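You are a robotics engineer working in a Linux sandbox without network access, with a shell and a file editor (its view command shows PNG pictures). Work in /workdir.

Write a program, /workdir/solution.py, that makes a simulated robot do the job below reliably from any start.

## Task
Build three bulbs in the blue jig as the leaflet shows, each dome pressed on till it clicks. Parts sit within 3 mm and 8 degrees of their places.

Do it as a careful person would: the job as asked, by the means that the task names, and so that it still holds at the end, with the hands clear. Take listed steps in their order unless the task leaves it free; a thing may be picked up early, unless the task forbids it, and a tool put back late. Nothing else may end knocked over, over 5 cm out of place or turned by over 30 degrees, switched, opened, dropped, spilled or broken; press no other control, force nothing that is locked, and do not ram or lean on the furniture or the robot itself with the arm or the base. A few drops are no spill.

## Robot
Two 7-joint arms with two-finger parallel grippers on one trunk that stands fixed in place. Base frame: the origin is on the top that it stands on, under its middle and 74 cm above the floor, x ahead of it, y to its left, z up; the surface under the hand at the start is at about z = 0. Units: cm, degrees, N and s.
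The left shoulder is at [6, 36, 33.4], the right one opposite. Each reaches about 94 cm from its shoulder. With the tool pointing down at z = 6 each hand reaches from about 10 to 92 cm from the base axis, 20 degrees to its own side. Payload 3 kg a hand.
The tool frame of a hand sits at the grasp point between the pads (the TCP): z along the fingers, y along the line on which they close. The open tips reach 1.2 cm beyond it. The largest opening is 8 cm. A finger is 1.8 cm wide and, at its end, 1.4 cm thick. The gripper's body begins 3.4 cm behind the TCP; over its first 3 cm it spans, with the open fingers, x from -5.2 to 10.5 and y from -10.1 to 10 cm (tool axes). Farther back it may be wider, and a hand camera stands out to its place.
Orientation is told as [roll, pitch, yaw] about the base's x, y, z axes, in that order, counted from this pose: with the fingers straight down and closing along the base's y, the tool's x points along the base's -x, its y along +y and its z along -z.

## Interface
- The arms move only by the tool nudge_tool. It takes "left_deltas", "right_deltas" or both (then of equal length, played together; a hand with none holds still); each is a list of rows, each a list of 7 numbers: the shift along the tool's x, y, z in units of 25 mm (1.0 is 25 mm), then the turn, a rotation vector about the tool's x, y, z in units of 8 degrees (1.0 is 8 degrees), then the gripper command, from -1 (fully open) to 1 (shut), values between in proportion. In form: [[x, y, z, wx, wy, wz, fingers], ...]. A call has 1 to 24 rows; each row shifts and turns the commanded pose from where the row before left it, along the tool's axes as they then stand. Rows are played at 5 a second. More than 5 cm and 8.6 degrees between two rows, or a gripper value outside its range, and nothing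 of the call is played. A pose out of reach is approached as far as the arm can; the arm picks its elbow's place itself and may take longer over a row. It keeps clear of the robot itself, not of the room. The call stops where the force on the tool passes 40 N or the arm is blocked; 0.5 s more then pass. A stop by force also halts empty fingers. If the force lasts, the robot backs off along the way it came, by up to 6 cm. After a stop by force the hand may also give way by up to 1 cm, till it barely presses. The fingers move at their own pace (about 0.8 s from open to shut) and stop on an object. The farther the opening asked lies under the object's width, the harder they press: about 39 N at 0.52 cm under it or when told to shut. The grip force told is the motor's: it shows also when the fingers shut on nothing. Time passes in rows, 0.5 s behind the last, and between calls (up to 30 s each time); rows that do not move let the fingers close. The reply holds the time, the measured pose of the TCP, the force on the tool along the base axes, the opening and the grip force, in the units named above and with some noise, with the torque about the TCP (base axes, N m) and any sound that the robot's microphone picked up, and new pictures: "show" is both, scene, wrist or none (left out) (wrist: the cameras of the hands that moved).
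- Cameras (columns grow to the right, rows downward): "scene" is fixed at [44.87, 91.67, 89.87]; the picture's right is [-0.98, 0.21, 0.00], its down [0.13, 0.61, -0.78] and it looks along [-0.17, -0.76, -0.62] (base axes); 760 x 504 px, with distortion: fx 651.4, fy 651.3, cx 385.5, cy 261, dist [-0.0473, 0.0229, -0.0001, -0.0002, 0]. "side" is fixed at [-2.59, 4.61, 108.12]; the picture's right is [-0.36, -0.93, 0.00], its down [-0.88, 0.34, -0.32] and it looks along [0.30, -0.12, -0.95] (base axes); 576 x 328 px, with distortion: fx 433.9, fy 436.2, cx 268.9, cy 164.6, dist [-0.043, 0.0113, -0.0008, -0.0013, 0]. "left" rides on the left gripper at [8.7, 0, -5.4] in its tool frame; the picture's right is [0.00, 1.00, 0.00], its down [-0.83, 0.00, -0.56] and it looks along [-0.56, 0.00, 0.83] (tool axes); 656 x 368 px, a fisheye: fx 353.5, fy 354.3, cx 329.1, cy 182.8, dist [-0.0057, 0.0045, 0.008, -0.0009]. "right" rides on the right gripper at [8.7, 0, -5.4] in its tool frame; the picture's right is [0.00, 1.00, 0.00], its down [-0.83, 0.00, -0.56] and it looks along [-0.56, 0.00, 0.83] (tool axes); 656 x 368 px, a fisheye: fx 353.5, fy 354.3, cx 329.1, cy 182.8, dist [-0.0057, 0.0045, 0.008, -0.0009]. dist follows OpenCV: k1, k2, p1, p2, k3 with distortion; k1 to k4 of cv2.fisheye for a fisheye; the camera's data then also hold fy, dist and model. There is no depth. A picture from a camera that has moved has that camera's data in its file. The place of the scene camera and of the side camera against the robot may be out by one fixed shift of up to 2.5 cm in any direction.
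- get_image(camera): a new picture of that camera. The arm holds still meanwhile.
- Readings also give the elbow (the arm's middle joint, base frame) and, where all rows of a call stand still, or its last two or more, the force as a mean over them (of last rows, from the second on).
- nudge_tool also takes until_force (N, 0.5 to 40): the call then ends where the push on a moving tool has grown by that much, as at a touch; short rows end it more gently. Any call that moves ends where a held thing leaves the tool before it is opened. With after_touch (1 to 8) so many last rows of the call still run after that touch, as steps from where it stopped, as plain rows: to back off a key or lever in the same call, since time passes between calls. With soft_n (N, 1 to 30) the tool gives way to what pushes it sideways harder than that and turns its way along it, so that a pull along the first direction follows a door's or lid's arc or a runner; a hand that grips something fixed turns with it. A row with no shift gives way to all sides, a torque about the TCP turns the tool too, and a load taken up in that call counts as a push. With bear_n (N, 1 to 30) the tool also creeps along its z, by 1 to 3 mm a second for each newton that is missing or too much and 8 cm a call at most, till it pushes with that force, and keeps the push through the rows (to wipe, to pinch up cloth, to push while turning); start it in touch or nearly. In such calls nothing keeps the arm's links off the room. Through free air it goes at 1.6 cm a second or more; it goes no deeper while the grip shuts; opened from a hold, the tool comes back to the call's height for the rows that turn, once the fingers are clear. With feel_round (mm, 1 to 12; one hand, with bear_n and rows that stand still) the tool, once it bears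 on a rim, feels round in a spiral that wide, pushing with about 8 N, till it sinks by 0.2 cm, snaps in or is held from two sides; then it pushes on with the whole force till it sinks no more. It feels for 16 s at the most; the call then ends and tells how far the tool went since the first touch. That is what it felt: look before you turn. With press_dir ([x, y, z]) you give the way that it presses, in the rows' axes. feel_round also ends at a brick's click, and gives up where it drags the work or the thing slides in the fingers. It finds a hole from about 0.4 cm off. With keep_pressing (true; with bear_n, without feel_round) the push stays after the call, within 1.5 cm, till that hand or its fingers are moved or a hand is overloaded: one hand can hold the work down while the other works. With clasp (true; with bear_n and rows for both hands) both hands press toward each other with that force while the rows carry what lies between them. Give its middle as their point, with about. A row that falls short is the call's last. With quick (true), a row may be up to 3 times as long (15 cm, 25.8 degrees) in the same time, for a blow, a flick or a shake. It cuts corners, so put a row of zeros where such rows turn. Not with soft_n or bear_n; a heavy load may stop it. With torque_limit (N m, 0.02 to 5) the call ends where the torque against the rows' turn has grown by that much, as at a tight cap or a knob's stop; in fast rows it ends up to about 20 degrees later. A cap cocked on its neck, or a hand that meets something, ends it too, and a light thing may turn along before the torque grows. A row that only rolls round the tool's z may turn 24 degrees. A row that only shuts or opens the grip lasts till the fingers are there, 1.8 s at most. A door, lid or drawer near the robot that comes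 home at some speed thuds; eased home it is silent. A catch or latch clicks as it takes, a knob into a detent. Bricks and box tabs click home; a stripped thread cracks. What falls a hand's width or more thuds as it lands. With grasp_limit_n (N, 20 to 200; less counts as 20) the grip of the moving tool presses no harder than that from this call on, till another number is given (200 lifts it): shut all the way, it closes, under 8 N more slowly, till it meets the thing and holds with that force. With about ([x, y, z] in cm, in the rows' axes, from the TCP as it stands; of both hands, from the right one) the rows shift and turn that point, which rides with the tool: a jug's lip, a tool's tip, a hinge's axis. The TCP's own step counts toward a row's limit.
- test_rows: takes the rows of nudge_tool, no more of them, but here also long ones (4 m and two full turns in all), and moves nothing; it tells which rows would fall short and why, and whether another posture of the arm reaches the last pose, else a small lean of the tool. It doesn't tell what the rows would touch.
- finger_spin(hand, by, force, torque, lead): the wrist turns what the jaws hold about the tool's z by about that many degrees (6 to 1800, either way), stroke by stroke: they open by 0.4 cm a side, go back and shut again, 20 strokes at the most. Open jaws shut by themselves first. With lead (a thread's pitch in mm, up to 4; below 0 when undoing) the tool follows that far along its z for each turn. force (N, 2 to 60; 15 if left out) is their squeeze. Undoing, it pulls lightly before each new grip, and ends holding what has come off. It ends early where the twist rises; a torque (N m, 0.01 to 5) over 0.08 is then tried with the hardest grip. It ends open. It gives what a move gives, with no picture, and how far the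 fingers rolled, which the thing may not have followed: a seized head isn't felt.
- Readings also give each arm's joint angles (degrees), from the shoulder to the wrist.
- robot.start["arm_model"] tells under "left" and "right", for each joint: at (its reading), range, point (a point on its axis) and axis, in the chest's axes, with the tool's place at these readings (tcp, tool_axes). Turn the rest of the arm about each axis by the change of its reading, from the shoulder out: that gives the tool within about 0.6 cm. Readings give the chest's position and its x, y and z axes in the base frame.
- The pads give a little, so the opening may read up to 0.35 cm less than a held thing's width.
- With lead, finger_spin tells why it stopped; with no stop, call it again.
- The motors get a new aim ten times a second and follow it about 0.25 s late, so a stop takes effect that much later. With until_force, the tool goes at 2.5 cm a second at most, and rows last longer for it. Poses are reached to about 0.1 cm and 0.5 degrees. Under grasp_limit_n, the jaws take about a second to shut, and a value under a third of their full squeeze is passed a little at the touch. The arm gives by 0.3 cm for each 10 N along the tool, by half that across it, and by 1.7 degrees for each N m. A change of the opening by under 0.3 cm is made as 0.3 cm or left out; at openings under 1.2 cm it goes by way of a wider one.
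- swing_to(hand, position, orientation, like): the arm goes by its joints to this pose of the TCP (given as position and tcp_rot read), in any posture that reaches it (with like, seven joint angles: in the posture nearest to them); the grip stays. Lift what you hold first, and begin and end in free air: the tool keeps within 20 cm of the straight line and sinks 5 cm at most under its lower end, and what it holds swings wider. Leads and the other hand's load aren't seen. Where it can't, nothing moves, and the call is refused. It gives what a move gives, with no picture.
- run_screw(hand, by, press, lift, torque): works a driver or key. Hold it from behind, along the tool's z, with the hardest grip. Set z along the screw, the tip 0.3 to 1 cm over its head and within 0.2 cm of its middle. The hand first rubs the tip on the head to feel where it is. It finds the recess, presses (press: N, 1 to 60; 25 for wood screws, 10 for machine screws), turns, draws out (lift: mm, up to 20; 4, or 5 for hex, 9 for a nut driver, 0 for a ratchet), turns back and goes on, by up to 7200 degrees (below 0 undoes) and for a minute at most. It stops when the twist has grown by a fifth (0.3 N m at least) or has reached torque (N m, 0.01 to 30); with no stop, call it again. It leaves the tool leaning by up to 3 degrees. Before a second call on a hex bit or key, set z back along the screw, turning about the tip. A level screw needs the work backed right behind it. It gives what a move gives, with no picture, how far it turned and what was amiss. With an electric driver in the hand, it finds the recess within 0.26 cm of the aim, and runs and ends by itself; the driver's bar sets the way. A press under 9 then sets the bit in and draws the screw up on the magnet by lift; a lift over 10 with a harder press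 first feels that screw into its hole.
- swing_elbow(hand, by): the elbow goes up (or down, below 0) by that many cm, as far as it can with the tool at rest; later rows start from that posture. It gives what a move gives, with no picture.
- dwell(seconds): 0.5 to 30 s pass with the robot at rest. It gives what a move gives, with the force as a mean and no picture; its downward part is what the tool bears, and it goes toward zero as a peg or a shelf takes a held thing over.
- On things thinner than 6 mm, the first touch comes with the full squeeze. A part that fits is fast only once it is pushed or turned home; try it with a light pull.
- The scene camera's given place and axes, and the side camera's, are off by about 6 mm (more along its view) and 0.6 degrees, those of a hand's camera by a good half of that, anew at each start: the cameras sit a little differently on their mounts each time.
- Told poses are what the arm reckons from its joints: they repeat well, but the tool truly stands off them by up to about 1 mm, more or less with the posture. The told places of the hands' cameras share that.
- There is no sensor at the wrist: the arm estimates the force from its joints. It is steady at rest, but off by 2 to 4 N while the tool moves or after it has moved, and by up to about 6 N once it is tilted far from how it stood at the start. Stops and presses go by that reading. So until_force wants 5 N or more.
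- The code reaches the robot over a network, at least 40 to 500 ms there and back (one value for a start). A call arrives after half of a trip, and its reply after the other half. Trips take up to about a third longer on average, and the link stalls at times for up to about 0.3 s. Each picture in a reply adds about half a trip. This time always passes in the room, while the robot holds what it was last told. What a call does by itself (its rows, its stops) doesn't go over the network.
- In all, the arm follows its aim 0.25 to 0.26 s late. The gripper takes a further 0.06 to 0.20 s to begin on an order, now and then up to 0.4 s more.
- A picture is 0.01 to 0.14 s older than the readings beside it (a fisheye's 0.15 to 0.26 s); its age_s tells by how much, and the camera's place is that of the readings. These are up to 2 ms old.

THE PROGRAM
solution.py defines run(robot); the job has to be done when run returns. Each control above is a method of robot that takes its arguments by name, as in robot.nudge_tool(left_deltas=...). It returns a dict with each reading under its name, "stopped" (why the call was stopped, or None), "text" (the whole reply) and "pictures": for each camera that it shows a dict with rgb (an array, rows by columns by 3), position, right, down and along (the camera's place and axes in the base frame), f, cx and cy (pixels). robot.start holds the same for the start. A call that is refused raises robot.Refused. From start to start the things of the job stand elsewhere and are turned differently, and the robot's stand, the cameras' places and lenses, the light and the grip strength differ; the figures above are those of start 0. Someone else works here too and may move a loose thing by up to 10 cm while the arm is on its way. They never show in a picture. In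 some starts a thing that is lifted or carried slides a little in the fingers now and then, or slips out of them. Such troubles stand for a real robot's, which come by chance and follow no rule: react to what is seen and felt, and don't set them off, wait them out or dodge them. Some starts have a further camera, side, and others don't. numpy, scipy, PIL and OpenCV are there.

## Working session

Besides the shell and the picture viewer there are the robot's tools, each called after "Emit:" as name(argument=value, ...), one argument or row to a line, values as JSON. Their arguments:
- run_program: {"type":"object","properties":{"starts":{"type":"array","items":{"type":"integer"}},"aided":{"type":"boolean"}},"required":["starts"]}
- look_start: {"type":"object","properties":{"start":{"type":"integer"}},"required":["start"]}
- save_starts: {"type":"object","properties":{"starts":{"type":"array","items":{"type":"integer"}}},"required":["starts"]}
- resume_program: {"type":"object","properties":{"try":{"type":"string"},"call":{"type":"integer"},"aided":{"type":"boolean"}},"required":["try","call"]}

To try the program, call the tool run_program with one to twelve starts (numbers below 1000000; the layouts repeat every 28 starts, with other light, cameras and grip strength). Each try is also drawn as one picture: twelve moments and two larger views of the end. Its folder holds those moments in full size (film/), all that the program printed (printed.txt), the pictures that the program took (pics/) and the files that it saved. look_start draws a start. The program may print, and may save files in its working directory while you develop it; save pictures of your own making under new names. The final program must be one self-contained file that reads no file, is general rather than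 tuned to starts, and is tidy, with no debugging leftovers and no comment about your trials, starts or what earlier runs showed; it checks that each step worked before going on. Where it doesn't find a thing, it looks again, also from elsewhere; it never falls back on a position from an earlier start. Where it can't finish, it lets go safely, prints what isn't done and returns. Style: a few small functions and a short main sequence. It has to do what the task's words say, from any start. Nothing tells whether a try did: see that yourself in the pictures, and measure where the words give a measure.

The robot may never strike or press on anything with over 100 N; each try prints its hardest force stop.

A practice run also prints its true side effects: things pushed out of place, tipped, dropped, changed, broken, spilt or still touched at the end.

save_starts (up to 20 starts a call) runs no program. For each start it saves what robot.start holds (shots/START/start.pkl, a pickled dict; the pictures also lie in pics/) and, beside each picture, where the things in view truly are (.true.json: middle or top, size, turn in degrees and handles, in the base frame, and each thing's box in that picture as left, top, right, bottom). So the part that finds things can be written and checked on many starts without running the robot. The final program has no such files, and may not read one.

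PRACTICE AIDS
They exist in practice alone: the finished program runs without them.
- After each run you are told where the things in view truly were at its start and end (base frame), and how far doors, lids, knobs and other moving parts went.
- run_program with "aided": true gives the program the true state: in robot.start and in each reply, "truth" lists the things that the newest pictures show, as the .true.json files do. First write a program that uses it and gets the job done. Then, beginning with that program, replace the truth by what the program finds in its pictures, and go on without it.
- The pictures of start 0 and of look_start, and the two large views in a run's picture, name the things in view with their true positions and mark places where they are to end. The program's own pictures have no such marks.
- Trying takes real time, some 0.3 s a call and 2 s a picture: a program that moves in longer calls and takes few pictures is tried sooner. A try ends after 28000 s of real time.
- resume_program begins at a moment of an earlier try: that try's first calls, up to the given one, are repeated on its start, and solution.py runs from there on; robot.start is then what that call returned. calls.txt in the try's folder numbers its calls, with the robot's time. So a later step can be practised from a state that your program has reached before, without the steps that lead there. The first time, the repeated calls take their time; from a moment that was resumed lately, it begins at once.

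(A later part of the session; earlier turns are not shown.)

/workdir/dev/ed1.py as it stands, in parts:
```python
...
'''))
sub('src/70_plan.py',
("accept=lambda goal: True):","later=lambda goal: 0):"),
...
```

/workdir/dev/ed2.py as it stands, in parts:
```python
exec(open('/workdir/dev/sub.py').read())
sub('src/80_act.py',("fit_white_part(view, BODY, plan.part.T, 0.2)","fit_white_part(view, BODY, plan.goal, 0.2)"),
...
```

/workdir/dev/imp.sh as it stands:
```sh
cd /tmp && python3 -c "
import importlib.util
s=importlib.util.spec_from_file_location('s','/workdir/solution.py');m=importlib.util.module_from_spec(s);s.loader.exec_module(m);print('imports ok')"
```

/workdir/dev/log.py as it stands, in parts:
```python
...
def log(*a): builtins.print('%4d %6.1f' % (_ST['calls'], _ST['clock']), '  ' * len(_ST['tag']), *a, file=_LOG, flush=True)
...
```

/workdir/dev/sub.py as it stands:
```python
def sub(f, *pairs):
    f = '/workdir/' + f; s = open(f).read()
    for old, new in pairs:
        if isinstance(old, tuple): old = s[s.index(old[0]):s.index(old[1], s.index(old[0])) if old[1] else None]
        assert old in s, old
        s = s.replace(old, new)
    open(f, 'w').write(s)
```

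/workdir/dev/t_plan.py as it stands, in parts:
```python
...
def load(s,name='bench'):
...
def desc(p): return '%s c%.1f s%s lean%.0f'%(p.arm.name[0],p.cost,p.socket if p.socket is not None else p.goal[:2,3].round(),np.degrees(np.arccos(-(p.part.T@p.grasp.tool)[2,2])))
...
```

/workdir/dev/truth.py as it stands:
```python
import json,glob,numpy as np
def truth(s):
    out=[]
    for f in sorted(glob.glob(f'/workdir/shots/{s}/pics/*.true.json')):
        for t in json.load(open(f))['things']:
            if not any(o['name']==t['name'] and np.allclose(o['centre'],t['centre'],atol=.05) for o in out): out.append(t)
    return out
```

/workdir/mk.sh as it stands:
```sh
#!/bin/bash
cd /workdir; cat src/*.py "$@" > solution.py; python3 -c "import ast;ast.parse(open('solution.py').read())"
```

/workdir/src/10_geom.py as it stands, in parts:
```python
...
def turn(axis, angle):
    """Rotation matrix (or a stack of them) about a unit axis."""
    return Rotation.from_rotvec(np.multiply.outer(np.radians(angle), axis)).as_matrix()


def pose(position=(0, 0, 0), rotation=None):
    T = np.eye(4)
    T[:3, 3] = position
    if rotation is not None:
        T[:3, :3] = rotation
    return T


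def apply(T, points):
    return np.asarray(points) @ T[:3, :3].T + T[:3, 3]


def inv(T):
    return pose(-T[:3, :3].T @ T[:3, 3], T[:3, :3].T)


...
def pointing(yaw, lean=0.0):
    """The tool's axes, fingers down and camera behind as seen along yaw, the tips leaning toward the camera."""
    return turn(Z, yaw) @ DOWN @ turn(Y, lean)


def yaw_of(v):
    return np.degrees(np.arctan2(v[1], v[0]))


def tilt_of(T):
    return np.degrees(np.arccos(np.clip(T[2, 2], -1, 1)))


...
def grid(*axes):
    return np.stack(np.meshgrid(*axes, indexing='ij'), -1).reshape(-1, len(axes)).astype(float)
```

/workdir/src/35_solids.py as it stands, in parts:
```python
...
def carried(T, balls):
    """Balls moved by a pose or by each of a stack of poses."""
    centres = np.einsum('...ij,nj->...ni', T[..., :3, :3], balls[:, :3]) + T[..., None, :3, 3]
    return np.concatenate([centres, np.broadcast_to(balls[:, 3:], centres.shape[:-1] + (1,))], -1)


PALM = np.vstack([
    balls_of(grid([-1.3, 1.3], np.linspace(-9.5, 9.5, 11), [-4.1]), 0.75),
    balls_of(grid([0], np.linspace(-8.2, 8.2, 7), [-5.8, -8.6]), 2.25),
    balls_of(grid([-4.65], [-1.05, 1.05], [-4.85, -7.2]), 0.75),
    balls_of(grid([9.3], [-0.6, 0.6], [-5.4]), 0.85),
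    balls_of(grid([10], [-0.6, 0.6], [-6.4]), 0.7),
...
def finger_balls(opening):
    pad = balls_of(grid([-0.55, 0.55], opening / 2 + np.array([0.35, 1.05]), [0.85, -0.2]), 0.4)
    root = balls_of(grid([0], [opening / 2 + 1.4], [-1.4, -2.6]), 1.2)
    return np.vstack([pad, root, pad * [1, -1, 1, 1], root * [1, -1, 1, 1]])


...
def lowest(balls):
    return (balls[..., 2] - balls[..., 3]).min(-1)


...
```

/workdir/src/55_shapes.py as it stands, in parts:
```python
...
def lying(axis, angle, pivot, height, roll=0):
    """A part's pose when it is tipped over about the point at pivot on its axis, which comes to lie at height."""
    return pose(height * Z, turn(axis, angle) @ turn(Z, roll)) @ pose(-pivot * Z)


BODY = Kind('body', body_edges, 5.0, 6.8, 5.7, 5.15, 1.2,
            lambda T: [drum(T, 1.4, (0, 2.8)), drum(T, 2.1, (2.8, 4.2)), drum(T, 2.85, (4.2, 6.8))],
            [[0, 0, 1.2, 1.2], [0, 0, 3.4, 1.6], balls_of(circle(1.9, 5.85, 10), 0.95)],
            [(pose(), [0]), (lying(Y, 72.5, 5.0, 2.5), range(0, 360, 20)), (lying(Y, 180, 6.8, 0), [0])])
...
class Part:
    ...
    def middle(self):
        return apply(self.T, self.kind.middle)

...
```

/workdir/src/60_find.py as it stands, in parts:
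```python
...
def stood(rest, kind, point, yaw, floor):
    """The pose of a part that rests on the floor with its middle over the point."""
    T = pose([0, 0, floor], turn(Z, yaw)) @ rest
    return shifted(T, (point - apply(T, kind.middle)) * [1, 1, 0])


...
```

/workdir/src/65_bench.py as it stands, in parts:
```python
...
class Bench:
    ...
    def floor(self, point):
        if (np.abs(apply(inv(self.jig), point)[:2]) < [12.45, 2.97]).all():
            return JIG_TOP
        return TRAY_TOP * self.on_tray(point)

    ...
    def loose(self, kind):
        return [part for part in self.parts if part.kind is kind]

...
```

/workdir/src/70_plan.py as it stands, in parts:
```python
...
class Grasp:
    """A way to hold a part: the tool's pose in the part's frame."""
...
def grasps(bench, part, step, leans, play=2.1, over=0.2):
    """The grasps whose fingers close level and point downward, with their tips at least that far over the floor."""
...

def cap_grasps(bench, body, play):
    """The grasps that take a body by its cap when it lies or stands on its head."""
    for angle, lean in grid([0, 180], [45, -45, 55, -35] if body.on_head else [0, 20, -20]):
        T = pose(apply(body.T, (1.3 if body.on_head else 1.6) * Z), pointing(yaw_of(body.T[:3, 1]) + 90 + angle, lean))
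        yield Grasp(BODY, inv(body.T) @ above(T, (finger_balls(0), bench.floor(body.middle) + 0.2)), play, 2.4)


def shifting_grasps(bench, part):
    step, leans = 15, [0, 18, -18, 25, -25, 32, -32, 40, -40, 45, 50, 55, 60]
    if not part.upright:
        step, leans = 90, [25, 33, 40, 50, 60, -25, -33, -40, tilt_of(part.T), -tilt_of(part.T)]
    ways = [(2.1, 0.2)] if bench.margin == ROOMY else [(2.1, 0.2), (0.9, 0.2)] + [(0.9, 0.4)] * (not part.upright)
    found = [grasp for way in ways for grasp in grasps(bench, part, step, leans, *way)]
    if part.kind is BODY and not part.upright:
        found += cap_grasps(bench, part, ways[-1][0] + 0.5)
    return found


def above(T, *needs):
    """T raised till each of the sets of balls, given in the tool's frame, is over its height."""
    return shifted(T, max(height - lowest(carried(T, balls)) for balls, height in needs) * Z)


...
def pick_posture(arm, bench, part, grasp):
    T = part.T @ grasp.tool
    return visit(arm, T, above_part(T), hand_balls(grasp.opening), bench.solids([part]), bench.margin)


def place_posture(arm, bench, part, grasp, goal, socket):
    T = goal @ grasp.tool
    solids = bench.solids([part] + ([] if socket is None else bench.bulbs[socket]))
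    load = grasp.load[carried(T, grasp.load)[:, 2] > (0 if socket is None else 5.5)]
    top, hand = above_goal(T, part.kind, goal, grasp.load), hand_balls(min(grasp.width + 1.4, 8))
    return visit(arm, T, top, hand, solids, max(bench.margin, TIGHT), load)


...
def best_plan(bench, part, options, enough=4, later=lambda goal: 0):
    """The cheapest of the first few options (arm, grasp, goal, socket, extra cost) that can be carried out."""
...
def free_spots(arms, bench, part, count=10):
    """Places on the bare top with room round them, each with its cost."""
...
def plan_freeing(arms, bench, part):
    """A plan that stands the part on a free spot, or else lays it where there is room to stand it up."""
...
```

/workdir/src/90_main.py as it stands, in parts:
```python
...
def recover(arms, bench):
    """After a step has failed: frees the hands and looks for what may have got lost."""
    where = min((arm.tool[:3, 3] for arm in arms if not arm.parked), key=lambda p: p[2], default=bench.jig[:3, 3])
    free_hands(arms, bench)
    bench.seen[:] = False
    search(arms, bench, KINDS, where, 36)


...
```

```bash
cd /workdir && cat > dev/x_flip.py <<'EOF'

# ==== dev: stand a body on its head, forget it, then fit the bodies only
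def _to(arms, bench, part, gs, rest):
    holds = [(arm, g) for arm in arms for g in gs if pick_posture(arm, bench, part, g)[0] is not None]
    goals = [(stood(rest, BODY, spot, a, 0), c) for spot, c in free_spots(arms, bench, part) for a in range(0, 360, 30)]
    plan = best_plan(bench, part, [(arm, g, goal, None, c) for arm, g in holds[:12] for goal, c in goals], 1)
    if plan: pick(bench, plan); carry(bench, plan); set_down(bench, plan)
    return plan
def _flip(arms, bench):
    for part in sorted(bench.loose(BODY), key=lambda p: p.upright - p.middle[0] / 100):
        inspect(arms, bench, part)
        if part.upright:
            if not _to(arms, bench, part, list(grasps(bench, part, 180, [35, -35, 45])), lying(Y, 72.5, 5.0, 2.5)): continue
            inspect(arms, bench, part)
        gs = [Grasp(BODY, inv(part.T) @ above(pose(apply(part.T, 1.4 * Z), pointing(yaw_of(part.T[:3, 2]) + a, l)), (finger_balls(0), 0.2)), 2.6, 2.4)
              for a, l in ((0, 35), (0, 45), (180, -30), (180, -35))]
        rest = pose([0, 0, 0.3]) @ lying(Y, 168, 6.8, 0.6)
        if _to(arms, bench, part, gs, rest):
            bench.parts.remove(part); log('NOTE flipped'); return
_fa2 = fit_all
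def fit_all(arms, bench, kind):
    if kind is not BODY: return
    try: _flip(arms, bench)
    except Stuck: log('NOTE flipfail'); recover(arms, bench)
    _fa2(arms, bench, kind)
LIMIT = 900
EOF
./mk.sh dev/log.py dev/x_flip.py; bash dev/imp.sh; cat > /tmp/t.py <<'EOF'
import sys; sys.argv=sys.argv[:1]; __name__='x'
exec(open('/workdir/dev/t_plan.py').read())
def pick(b,p): print('  plan',desc(p),'goal tilt %.0f'%tilt_of(p.goal))
def carry(b,p): pass
def set_down(b,p): p.part.T=p.goal
def inspect(*a): pass
for s in (56,69,73,60):
    arms,b,d=load(s); _flip(arms,b)
    rng=np.random.default_rng(s)
    part=Part(BODY,stood(BODY.rests[2][0],BODY,next(free_spots(arms,b,Part(BODY,pose([rng.uniform(15,45),b.jig[1,3]+rng.uniform(-30,30),0]))))[0],0,0)); b.parts.append(part)
    t=time.process_time(); p=plan_freeing(arms,b,part); print(s,part.middle.round(),p and desc(p),'%.0fs'%(time.process_time()-t))
EOF
grep -n "solution\|src/" dev/lib.py | head -3; sed -i 's#^def pick(b,p)#exec(open("/workdir/dev/x_flip.py").read()); log=print\ndef pick(b,p)#' /tmp/t.py; timeout 500 python3 /tmp/t.py
```

```text
imports ok
2:for _f in sorted(glob.glob('/workdir/src/*.py')): exec(compile(open(_f).read(), _f, 'exec'))
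  plan l c6.2 s[41. 13.] lean35 goal tilt 72
  plan l c6.8 s[ 10. -15.] lean45 goal tilt 72
56 [ 46. -63.   2.] None 15s
  plan l c7.2 s[ 26. -17.] lean45 goal tilt 72
69 [ 46. -68.   2.] None 15s
  plan r c8.5 s[32.  7.] lean35 goal tilt 72
73 [ 46. -63.   2.] None 14s
  plan l c7.5 s[32. 13.] lean35 goal tilt 72
  plan r c7.0 s[18. 19.] lean45 goal tilt 72
  plan l c9.1 s[ 14. -15.] lean35 goal tilt 72
60 [ 46. -49.   2.] None 16s
```

```bash
cd /workdir && cat > /tmp/t2.py <<'EOF'
import sys; sys.argv=sys.argv[:1]; __name__='x'
exec(open('/workdir/dev/t_plan.py').read())
arms,b,d=load(56); b.parts=[]
part=Part(BODY,stood(BODY.rests[2][0],BODY,np.array([42,-45,0]),0,0)); b.parts.append(part)
for yaw in (0,90):
  part.T=part.T@pose(rotation=turn(Z,yaw))
  for g in cap_grasps(b,part,2.6):
    T=part.T@g.tool; q,c=pick_posture(arms[1],b,part,g)
    res=[]
    for a in range(0,360,90):
        goal=stood(lying(Y,90,5,2.85),BODY,np.array([42,-45,0]),a,0); G=goal@g.tool
        res.append('%.1f'%place_posture(arms[1],b,part,g,goal,None)[1])
    print(T[:3,3].round(1),T[:3,2].round(2),'low %.1f'%lowest(carried(T,PALM)),'%.1f'%c,'| goal',G[:3,2].round(2)[2],'low %.1f'%lowest(carried(G,PALM)),res)
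EOF
python3 /tmp/t2.py
```

```text
[ 42.  -45.    1.6] [ 0.71 -0.   -0.71] low 1.0 7.4 | goal 0.71 low -11.6 ['inf', 'inf', 'inf', 'inf']
[ 42.  -45.    1.6] [-0.71  0.   -0.71] low -2.0 inf | goal -0.71 low 2.2 ['6.2', '2.5', 'inf', '3.6']
[ 42.  -45.    1.5] [ 0.82 -0.   -0.57] low -0.2 inf | goal 0.82 low -13.2 ['inf', 'inf', 'inf', 'inf']
[ 42.  -45.    1.6] [-0.57  0.   -0.82] low -0.1 inf | goal -0.57 low 1.1 ['7.3', '3.7', 'inf', '4.7']
[ 42.  -45.    1.6] [-0.71  0.   -0.71] low 1.0 inf | goal -0.71 low -0.8 ['inf', 'inf', 'inf', 'inf']
[ 42.  -45.    1.6] [ 0.71 -0.   -0.71] low -2.0 inf | goal 0.71 low -11.6 ['inf', 'inf', 'inf', 'inf']
[ 42.  -45.    1.5] [-0.82  0.   -0.57] low -0.2 inf | goal -0.82 low 1.1 ['4.3', '3.2', '3.2', '3.9']
[ 42.  -45.    1.6] [ 0.57 -0.   -0.82] low -0.1 inf | goal 0.57 low -9.9 ['inf', 'inf', 'inf', 'inf']
[ 42.  -45.    1.6] [ 0.   -0.71 -0.71] low 1.0 4.7 | goal 0.71 low -11.6 ['inf', 'inf', 'inf', 'inf']
[ 42.  -45.    1.6] [-0.    0.71 -0.71] low -2.0 inf | goal -0.71 low 2.2 ['6.2', '2.5', 'inf', '3.6']
[ 42.  -45.    1.5] [ 0.   -0.82 -0.57] low -0.2 inf | goal 0.82 low -13.2 ['inf', 'inf', 'inf', 'inf']
[ 42.  -45.    1.6] [-0.    0.57 -0.82] low -0.1 inf | goal -0.57 low 1.1 ['7.3', '3.7', 'inf', '4.7']
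[ 42.  -45.    1.6] [ 0.    0.71 -0.71] low 1.0 3.4 | goal -0.71 low -0.8 ['inf', 'inf', 'inf', 'inf']
[ 42.  -45.    1.6] [-0.   -0.71 -0.71] low -2.0 inf | goal 0.71 low -11.6 ['inf', 'inf', 'inf', 'inf']
[ 42.  -45.    1.5] [ 0.    0.82 -0.57] low -0.2 inf | goal -0.82 low 1.1 ['4.3', '3.2', '3.2', '3.9']
[ 42.  -45.    1.6] [-0.   -0.57 -0.82] low -0.1 inf | goal 0.57 low -9.9 ['inf', 'inf', 'inf', 'inf']
```

```bash
cd /workdir && cat > /tmp/e.py <<'EOF'
exec(open('/workdir/dev/sub.py').read())
sub('src/70_plan.py',
(('def cap_grasps(bench, body, play):','def shifting_grasps'),
'''def cap_grasps(bench, body, play):
    """The grasps that take a body by its cap when it lies or stands on its head."""
    tips = bench.floor(body.middle) + (4.4 if body.on_head else 0.2)
    for angle, lean in grid([0, 180], [45, -45, 55] if body.on_head else [0, 20, -20]):
        T = pose(apply(body.T, 1.6 * Z), pointing(yaw_of(body.T[:3, 1]) + 90 + angle, lean))
        yield Grasp(BODY, inv(body.T) @ above(T, (finger_balls(0), tips)), play, 2.4)


'''))
EOF
python3 /tmp/e.py; python3 /tmp/t2.py | head -8;  timeout 500 python3 /tmp/t.py
```

```text
[ 42.  -45.    5.8] [ 0.71 -0.   -0.71] low 5.2 5.4 | goal 0.71 low -11.6 ['inf', 'inf', 'inf', 'inf']
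[ 42.  -45.    5.8] [-0.71  0.   -0.71] low 2.2 4.1 | goal -0.71 low 2.2 ['5.9', '2.4', 'inf', 'inf']
[ 42.  -45.    5.7] [ 0.82 -0.   -0.57] low 4.0 6.4 | goal 0.82 low -13.2 ['inf', 'inf', 'inf', 'inf']
[ 42.  -45.    5.8] [-0.71  0.   -0.71] low 5.2 3.6 | goal -0.71 low -0.8 ['inf', 'inf', 'inf', 'inf']
[ 42.  -45.    5.8] [ 0.71 -0.   -0.71] low 2.2 6.1 | goal 0.71 low -11.6 ['inf', 'inf', 'inf', 'inf']
[ 42.  -45.    5.7] [-0.82  0.   -0.57] low 4.0 inf | goal -0.82 low 1.1 ['5.6', '3.2', '5.2', '4.4']
[ 42.  -45.    5.8] [ 0.   -0.71 -0.71] low 5.2 3.1 | goal 0.71 low -11.6 ['inf', 'inf', 'inf', 'inf']
[ 42.  -45.    5.8] [-0.    0.71 -0.71] low 2.2 2.9 | goal -0.71 low 2.2 ['5.9', '2.4', 'inf', 'inf']
  plan l c6.2 s[41. 13.] lean35 goal tilt 72
  plan l c6.8 s[ 10. -15.] lean45 goal tilt 72
56 [ 46. -63.   2.] r c17.7 s[ 50. -60.] lean45 9s
  plan l c7.2 s[ 26. -17.] lean45 goal tilt 72
69 [ 46. -68.   2.] r c20.4 s[ 44. -72.] lean55 3s
  plan r c8.5 s[32.  7.] lean35 goal tilt 72
73 [ 46. -63.   2.] r c18.4 s[ 43. -60.] lean45 8s
  plan l c7.5 s[32. 13.] lean35 goal tilt 72
  plan r c7.0 s[18. 19.] lean45 goal tilt 72
  plan l c9.1 s[ 14. -15.] lean35 goal tilt 72
60 [ 46. -49.   2.] r c21.0 s[ 46. -44.] lean55 4s
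```

```bash
cd /workdir && ls && wc -l src/*.py && cat mk.sh dev/imp.sh
```

```text
calls.pkl
dev
log.txt
mk.sh
pics
runs
shots
solution.py
src
start0
trace.txt
    96 src/10_geom.py
    97 src/20_cam.py
    94 src/30_kin.py
    87 src/35_solids.py
   326 src/40_arm.py
   110 src/50_edges.py
   147 src/55_shapes.py
   250 src/60_find.py
   142 src/65_bench.py
   285 src/70_plan.py
   127 src/75_look.py
    85 src/78_close.py
   200 src/80_act.py
   120 src/90_main.py
  2166 total
#!/bin/bash
cd /workdir; cat src/*.py "$@" > solution.py; python3 -c "import ast;ast.parse(open('solution.py').read())"
cd /tmp && python3 -c "
import importlib.util
s=importlib.util.spec_from_file_location('s','/workdir/solution.py');m=importlib.util.module_from_spec(s);s.loader.exec_module(m);print('imports ok')"
```

```bash
cd /workdir && cat src/90_main.py && cat src/80_act.py
```

```text
# ---------------------------------------------------------------- the job

def rise(arm):
    """Takes the hand and its load straight up, clear of all parts."""
    top = above(arm.sent, (np.vstack([hand_balls(8), arm.load]), LOOSE_HEIGHT + 2))
    if arm.sent[2, 3] < 15:
        with suppress(Stuck):
            lift(arm, max(top[2, 3], arm.sent[2, 3] + 3))


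def put_aside(arm, bench):
    """Stands what the hand holds on a free spot."""
    part, grasp = Part(arm.held.kind, arm.tool @ arm.held.T), Grasp(arm.held.kind, inv(arm.held.T), 2.1, arm.width)
    goals = [(stood(rest, part.kind, spot, angle, 0), cost + 10 * (tilt_of(rest) > 20))
             for spot, cost in free_spots([arm, arm.other], bench, part)
             for rest, _ in part.kind.rests for angle in range(0, 360, 30)]
    for goal, _ in sorted(goals, key=lambda goal: goal[1] + unhandiness(arm, goal[0] @ grasp.tool)):
        q, cost = place_posture(arm, bench, part, grasp, goal, None)
        if q is not None:
            plan = Plan(cost, arm, part, grasp, goal, None, None, q)
            carry(bench, plan)
            return set_down(bench, plan)
    raise Stuck(f'there is no place for the {part.kind.name}')


def free_hands(arms, bench):
    """Gets both hands empty and up in the free."""
    for arm in arms:
        if arm.held:
            arm.call('dwell', seconds=1)
        if not arm.holds:
            arm.held = None
        rise(arm)
        if arm.holds:
            put_aside(arm, bench)


def advance(arms, bench, kind):
    """Takes the next step toward a part of this kind in each socket."""
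    if bench.unchecked:
        return check(bench, bench.unchecked)
    if not bench.loose(kind):
        search_anew(arms, bench, kind, bench.jig[:3, 3])
    plan = choose_plan(arms, bench, kind)
    if plan is None:
        raise Impasse(f'no {kind.name} can be brought into the jig')
    if not plan.part.inspected:
        inspect(arms, bench, plan.part)
    elif isinstance(plan, Stroke):
        drag(bench, plan)
        inspect(arms, bench, plan.part)
    else:
        pick(bench, plan)
        carry(bench, plan)
        (set_down if plan.socket is None else insert)(bench, plan)


def recover(arms, bench):
    """After a step has failed: frees the hands and looks for what may have got lost."""
    where = min((arm.tool[:3, 3] for arm in arms if not arm.parked), key=lambda p: p[2], default=bench.jig[:3, 3])
    free_hands(arms, bench)
    bench.seen[:] = False
    search(arms, bench, KINDS, where, 36)


def fit_all(arms, bench, kind):
    failed = False
    for _ in range(60):
        try:
            if failed:
                recover(arms, bench)
            if not bench.open_sockets(kind) and not bench.unchecked:
                return
            advance(arms, bench, kind)
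            failed = False
        except Stuck:
            failed = True
    raise Impasse(f'a {kind.name} could not be fitted')


def put_down_here(arm):
    """Lowers what the hand holds till it touches, and lets go."""
    arm.move(above(arm.sent, (arm.load, -0.5)), 1.0, until_force=6)
    let_go(arm, min(arm.width + 1.4, 8))


def withdraw(arms, bench):
    """Parks both arms with empty hands."""
    for attempt in range(5):
        with suppress(Stuck):
            for arm in arms:
                if arm.holds and attempt > 1:
                    put_down_here(arm)
            free_hands(arms, bench)
            for arm in arms:
                arm.park(bench.solids())
            return


def not_done(bench):
    """What each socket still lacks, in words."""
    sure = [len(bulb) - bool(bench.unchecked and bench.unchecked.socket == i) for i, bulb in enumerate(bench.bulbs)]
    return '; '.join(f'socket {i + 1} lacks its ' + ', '.join(kind.name for kind in KINDS[count:])
                     for i, count in enumerate(sure) if count < len(KINDS))


def run(robot):
    reading, bench = dict(robot.start), Bench()
    arms = left, right = Arm(robot, reading, 'left'), Arm(robot, reading, 'right')
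    left.other, right.other = right, left
    try:
        for arm in arms:
            lift(arm, max(arm.sent[2, 3], 36))
        withdraw(arms, bench)
        survey(arms, bench)
        for kind in KINDS:
            fit_all(arms, bench, kind)
    except (Stuck, Impasse) as trouble:
        print(f'Not finished, as {trouble}: {not_done(bench)}.')
    withdraw(arms, bench)
# ---------------------------------------------------------------- handling the parts

# For each kind: how far above its seat it meets the socket's edge, where the lowering ends, how far above
# its seat it may stop and still be in, and by how much the fingers open to let it go.
FITS = {BODY: (1.9, -0.5, 0.6, 1.55), DRIVER: (0.9, 0.3, 0.55, 0.35),
        PLATE: (0.9, -0.4, 0.4, 0.6), DOME: (0.65, -0.4, 0.32, 1.6)}
FEELING = np.array([(0, 0), (0, 0), (0.2, 0), (-0.2, 0), (0, 0.18), (0, -0.18), (0.4, 0), (-0.4, 0)])
# Inside a seated body, fingers on a driver's faces, or on its edges, have room to open only above these heights.
LEDGE, RIM_FOOT = 7.18, 7.5


def approach(arm, T):
    """Goes level till it is over T, and then down to it. Whether something has stopped it."""
    arm.move(at_height(T, arm.sent[2, 3]), within=1.2)
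    return arm.move(T, 1.0, until_force=8)


def feel(arm, T, force=6):
    """Goes slowly down to T, or till it touches. Whether it has touched."""
    return arm.move(T, 0.3, until_force=force)


def lift(arm, height):
    arm.move(at_height(arm.sent, height), within=2.5)


def let_go(arm, opening):
    arm.held = None
    arm.grip(opening)


def take(arm, part, grasp):
    """From right above the part: goes down and grips it."""
    if approach(arm, part.T @ grasp.tool):
        raise Stuck(f'something is in the way to the {part.kind.name}')
    opening = arm.opening
    arm.grip(0)
    if not 0.8 * min(grasp.width, part.kind.width) - 0.1 < arm.width < grasp.width + 0.5:
        arm.grip(opening)
        raise Stuck(f'the fingers have missed the {part.kind.name}')
    arm.held = Part(part.kind, inv(arm.tool) @ part.T)


def pick(bench, plan):
    arm, part = plan.arm, plan.part
    top = above_part(part.T @ plan.grasp.tool)
    part.inspected = False
    part.missed.append((arm, top))
    arm.grip(plan.grasp.opening)
    go(arm, bench, plan.pick, top)
    view = arm.look()
    arm.hide_robot(view)
    if not refit(view, bench, part):
        raise Stuck(f"the {part.kind.name} isn't where it was")
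    take(arm, part, plan.grasp)
    part.missed.clear()
    bench.parts.remove(part)
    lift(arm, top[2, 3])


def carry(bench, plan):
    plan.arm.travel(plan.place, bench.solids(), plan.over)


def set_down(bench, plan):
    arm, part, height = plan.arm, plan.part, plan.arm.sent[2, 3]
    measure_held(arm, arm.look())
    T = plan.goal @ inv(arm.held.T)
    if part.kind is DRIVER or lowest(carried(T, hand_balls(arm.width))) < 0.2:
        T = plan.goal @ plan.grasp.tool
    if not approach(arm, shifted(T, 1.5 * Z)):
        feel(arm, shifted(T, -0.7 * Z))
    part.T, part.moved, part.inspected, part.distance = plan.goal, True, False, np.inf
    bench.parts.append(part)
    let_go(arm, plan.grasp.opening)
    lift(arm, height)


def drag(bench, stroke):
    """Presses lightly on the part with shut fingers, and draws it along."""
    arm, part, top = stroke.arm, stroke.part, above_part(stroke.start)
    part.inspected, part.missed = False, []
    arm.grip(0)
    go(arm, bench, stroke.posture, top)
    if approach(arm, shifted(stroke.start, 0.7 * Z)) or feel(arm, shifted(stroke.start, -0.5 * Z)):
        arm.move(shifted(arm.sent, -0.1 * Z))
        feel(arm, shifted(arm.sent, stroke.shift), 10)
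        part.T = shifted(part.T, (arm.tool - stroke.start)[:3, 3] * [1, 1, 0])
    lift(arm, top[2, 3])


def aim(bench, plan):
    """The tool's pose with the part in its seat, from a picture that shows both."""
    arm = plan.arm
    view = arm.look()
    measure_held(arm, view)
    if gap(inv(arm.held.T), plan.grasp.tool)[1] > 14:
        raise Stuck(f'the {arm.held.kind.name} has turned in the fingers')
    arm.hide_robot(view)
    view.hide(apply(arm.tool, arm.held.hull))
    return shifted(plan.goal, measure_seat(view, bench, plan.socket, plan.part.kind)) @ inv(arm.held.T)


def lower_in(bench, plan):
    """Lowers the part into its socket. Where it stops on the edge, it looks again and tries a little aside."""
    arm, height = plan.arm, plan.arm.sent[2, 3]
    edge_height, end, allowed, _ = FITS[plan.part.kind]
    for aside in FEELING:
        T = aim(bench, plan)
        T = shifted(T, aside @ unit(T[:3, :2].T * [1, 1, 0]))
        if plan.grasp.by_edges:
            T = above(T, (finger_balls(0), RIM_FOOT - end))
        if not approach(arm, shifted(T, (edge_height + 0.7) * Z)):
            feel(arm, shifted(T, end * Z))
        if arm.tool[2, 3] - max(T[2, 3], (plan.goal @ plan.grasp.tool)[2, 3]) < allowed:
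            return T
        lift(arm, height)
    raise Stuck(f"the {plan.part.kind.name} doesn't go in")


def let_go_driver(arm, T, opening, height):
    """Raises the driver till the fingers have room to open, so that it drops home."""
    arm.held = None
    for more in (0, 0.15, 0.3):
        arm.move(above(T, (finger_balls(0), height + more)))
        arm.grip(opening)
        if arm.width > arm.opening - 0.12:
            return
        arm.grip(0)


def insert(bench, plan):
    arm, part, height = plan.arm, plan.part, plan.arm.sent[2, 3]
    arm.sounds.clear()
    T = lower_in(bench, plan)
    plan.goal = at_height(pose((T @ arm.held.T)[:3, 3], plan.goal[:3, :3]), part.kind.seat)
    part.T, bench.unchecked = bench.seat(part.kind, plan.socket), plan
    bench.bulbs[plan.socket].append(part)
    opening = max(arm.width + FITS[part.kind][3], 1.25)
    if part.kind is DRIVER:
        let_go_driver(arm, T, opening, RIM_FOOT if plan.grasp.by_edges else LEDGE)
    else:
        let_go(arm, opening)
    lift(arm, height)


def press(bench, plan):
    """Presses on the part with shut fingers, on a dome till it clicks. How far it stands above its seat."""
    arm, kind = plan.arm, plan.part.kind
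    if gap(arm.sent, plan.over)[0] > 3:
        go(arm, bench, plan.place, plan.over)
    T = touching(apply(plan.goal, kind.height * Z), arm.sent[:3, :3])
    arm.grip(0)
    if arm.width > 0.5:
        arm.held, bench.unchecked = Part(kind, inv(plan.grasp.tool)), None
        bench.bulbs[plan.socket].pop()
        raise Stuck(f'the {kind.name} has stuck to the fingers')
    approach(arm, shifted(T, 0.7 * Z))
    for force in (20, 28, 34) if kind is DOME else (6,):
        touched = feel(arm, shifted(T, -(0.3 + force / 25) * Z), force)
        proud = arm.tool[2, 3] - T[2, 3] if touched else -1.0
        if arm.heard('snap') or abs(proud) > 0.3:
            break
    lift(arm, plan.over[2, 3])
    return proud


def body_in_socket(bench, plan):
    """Looks into the seated body. How far its pins are turned from the jig's line, or None if it isn't there."""
    def dislike(swivel, tilt, R):
        return abs(swivel) / 120 + tilt / 5

    for distance in (16, 22, 30):
        view = look_at([plan.arm], bench, apply(plan.goal, 4 * Z), distance, dislike)
        body = view and fit_white_part(view, BODY, plan.goal, 0.2)
        angle = body and pocket_turn(view, body.T)
        if angle is not None and np.linalg.norm(body.middle - plan.part.middle) < 0.6:
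            return angle
    return None


def check(bench, plan):
    """Makes sure that the part last put in sits right, and takes it out again if it doesn't."""
    arm, part = plan.arm, plan.part
    if part.kind is BODY:
        angle = body_in_socket(bench, plan)
        part.T = pose(part.T[:3, 3], turn(Z, angle or 0) @ bench.jig[:3, :3])
        sits, proud = angle is not None and abs(angle) < 5, 0
    else:
        proud = press(bench, plan)
        sits = arm.heard('snap') if part.kind is DOME else abs(proud) < 0.25
    if not sits:
        arm.grip(plan.grasp.opening if part.kind.width > 2 else 1.9)
        go(arm, bench, plan.place, plan.over)
    bench.unchecked = None
    if not sits:
        bench.bulbs[plan.socket].pop()
        part.T = shifted(plan.goal, max(proud, 0) / 2 * Z)
        take(arm, part, plan.grasp)
        raise Stuck(f"the {part.kind.name} doesn't sit right")
```

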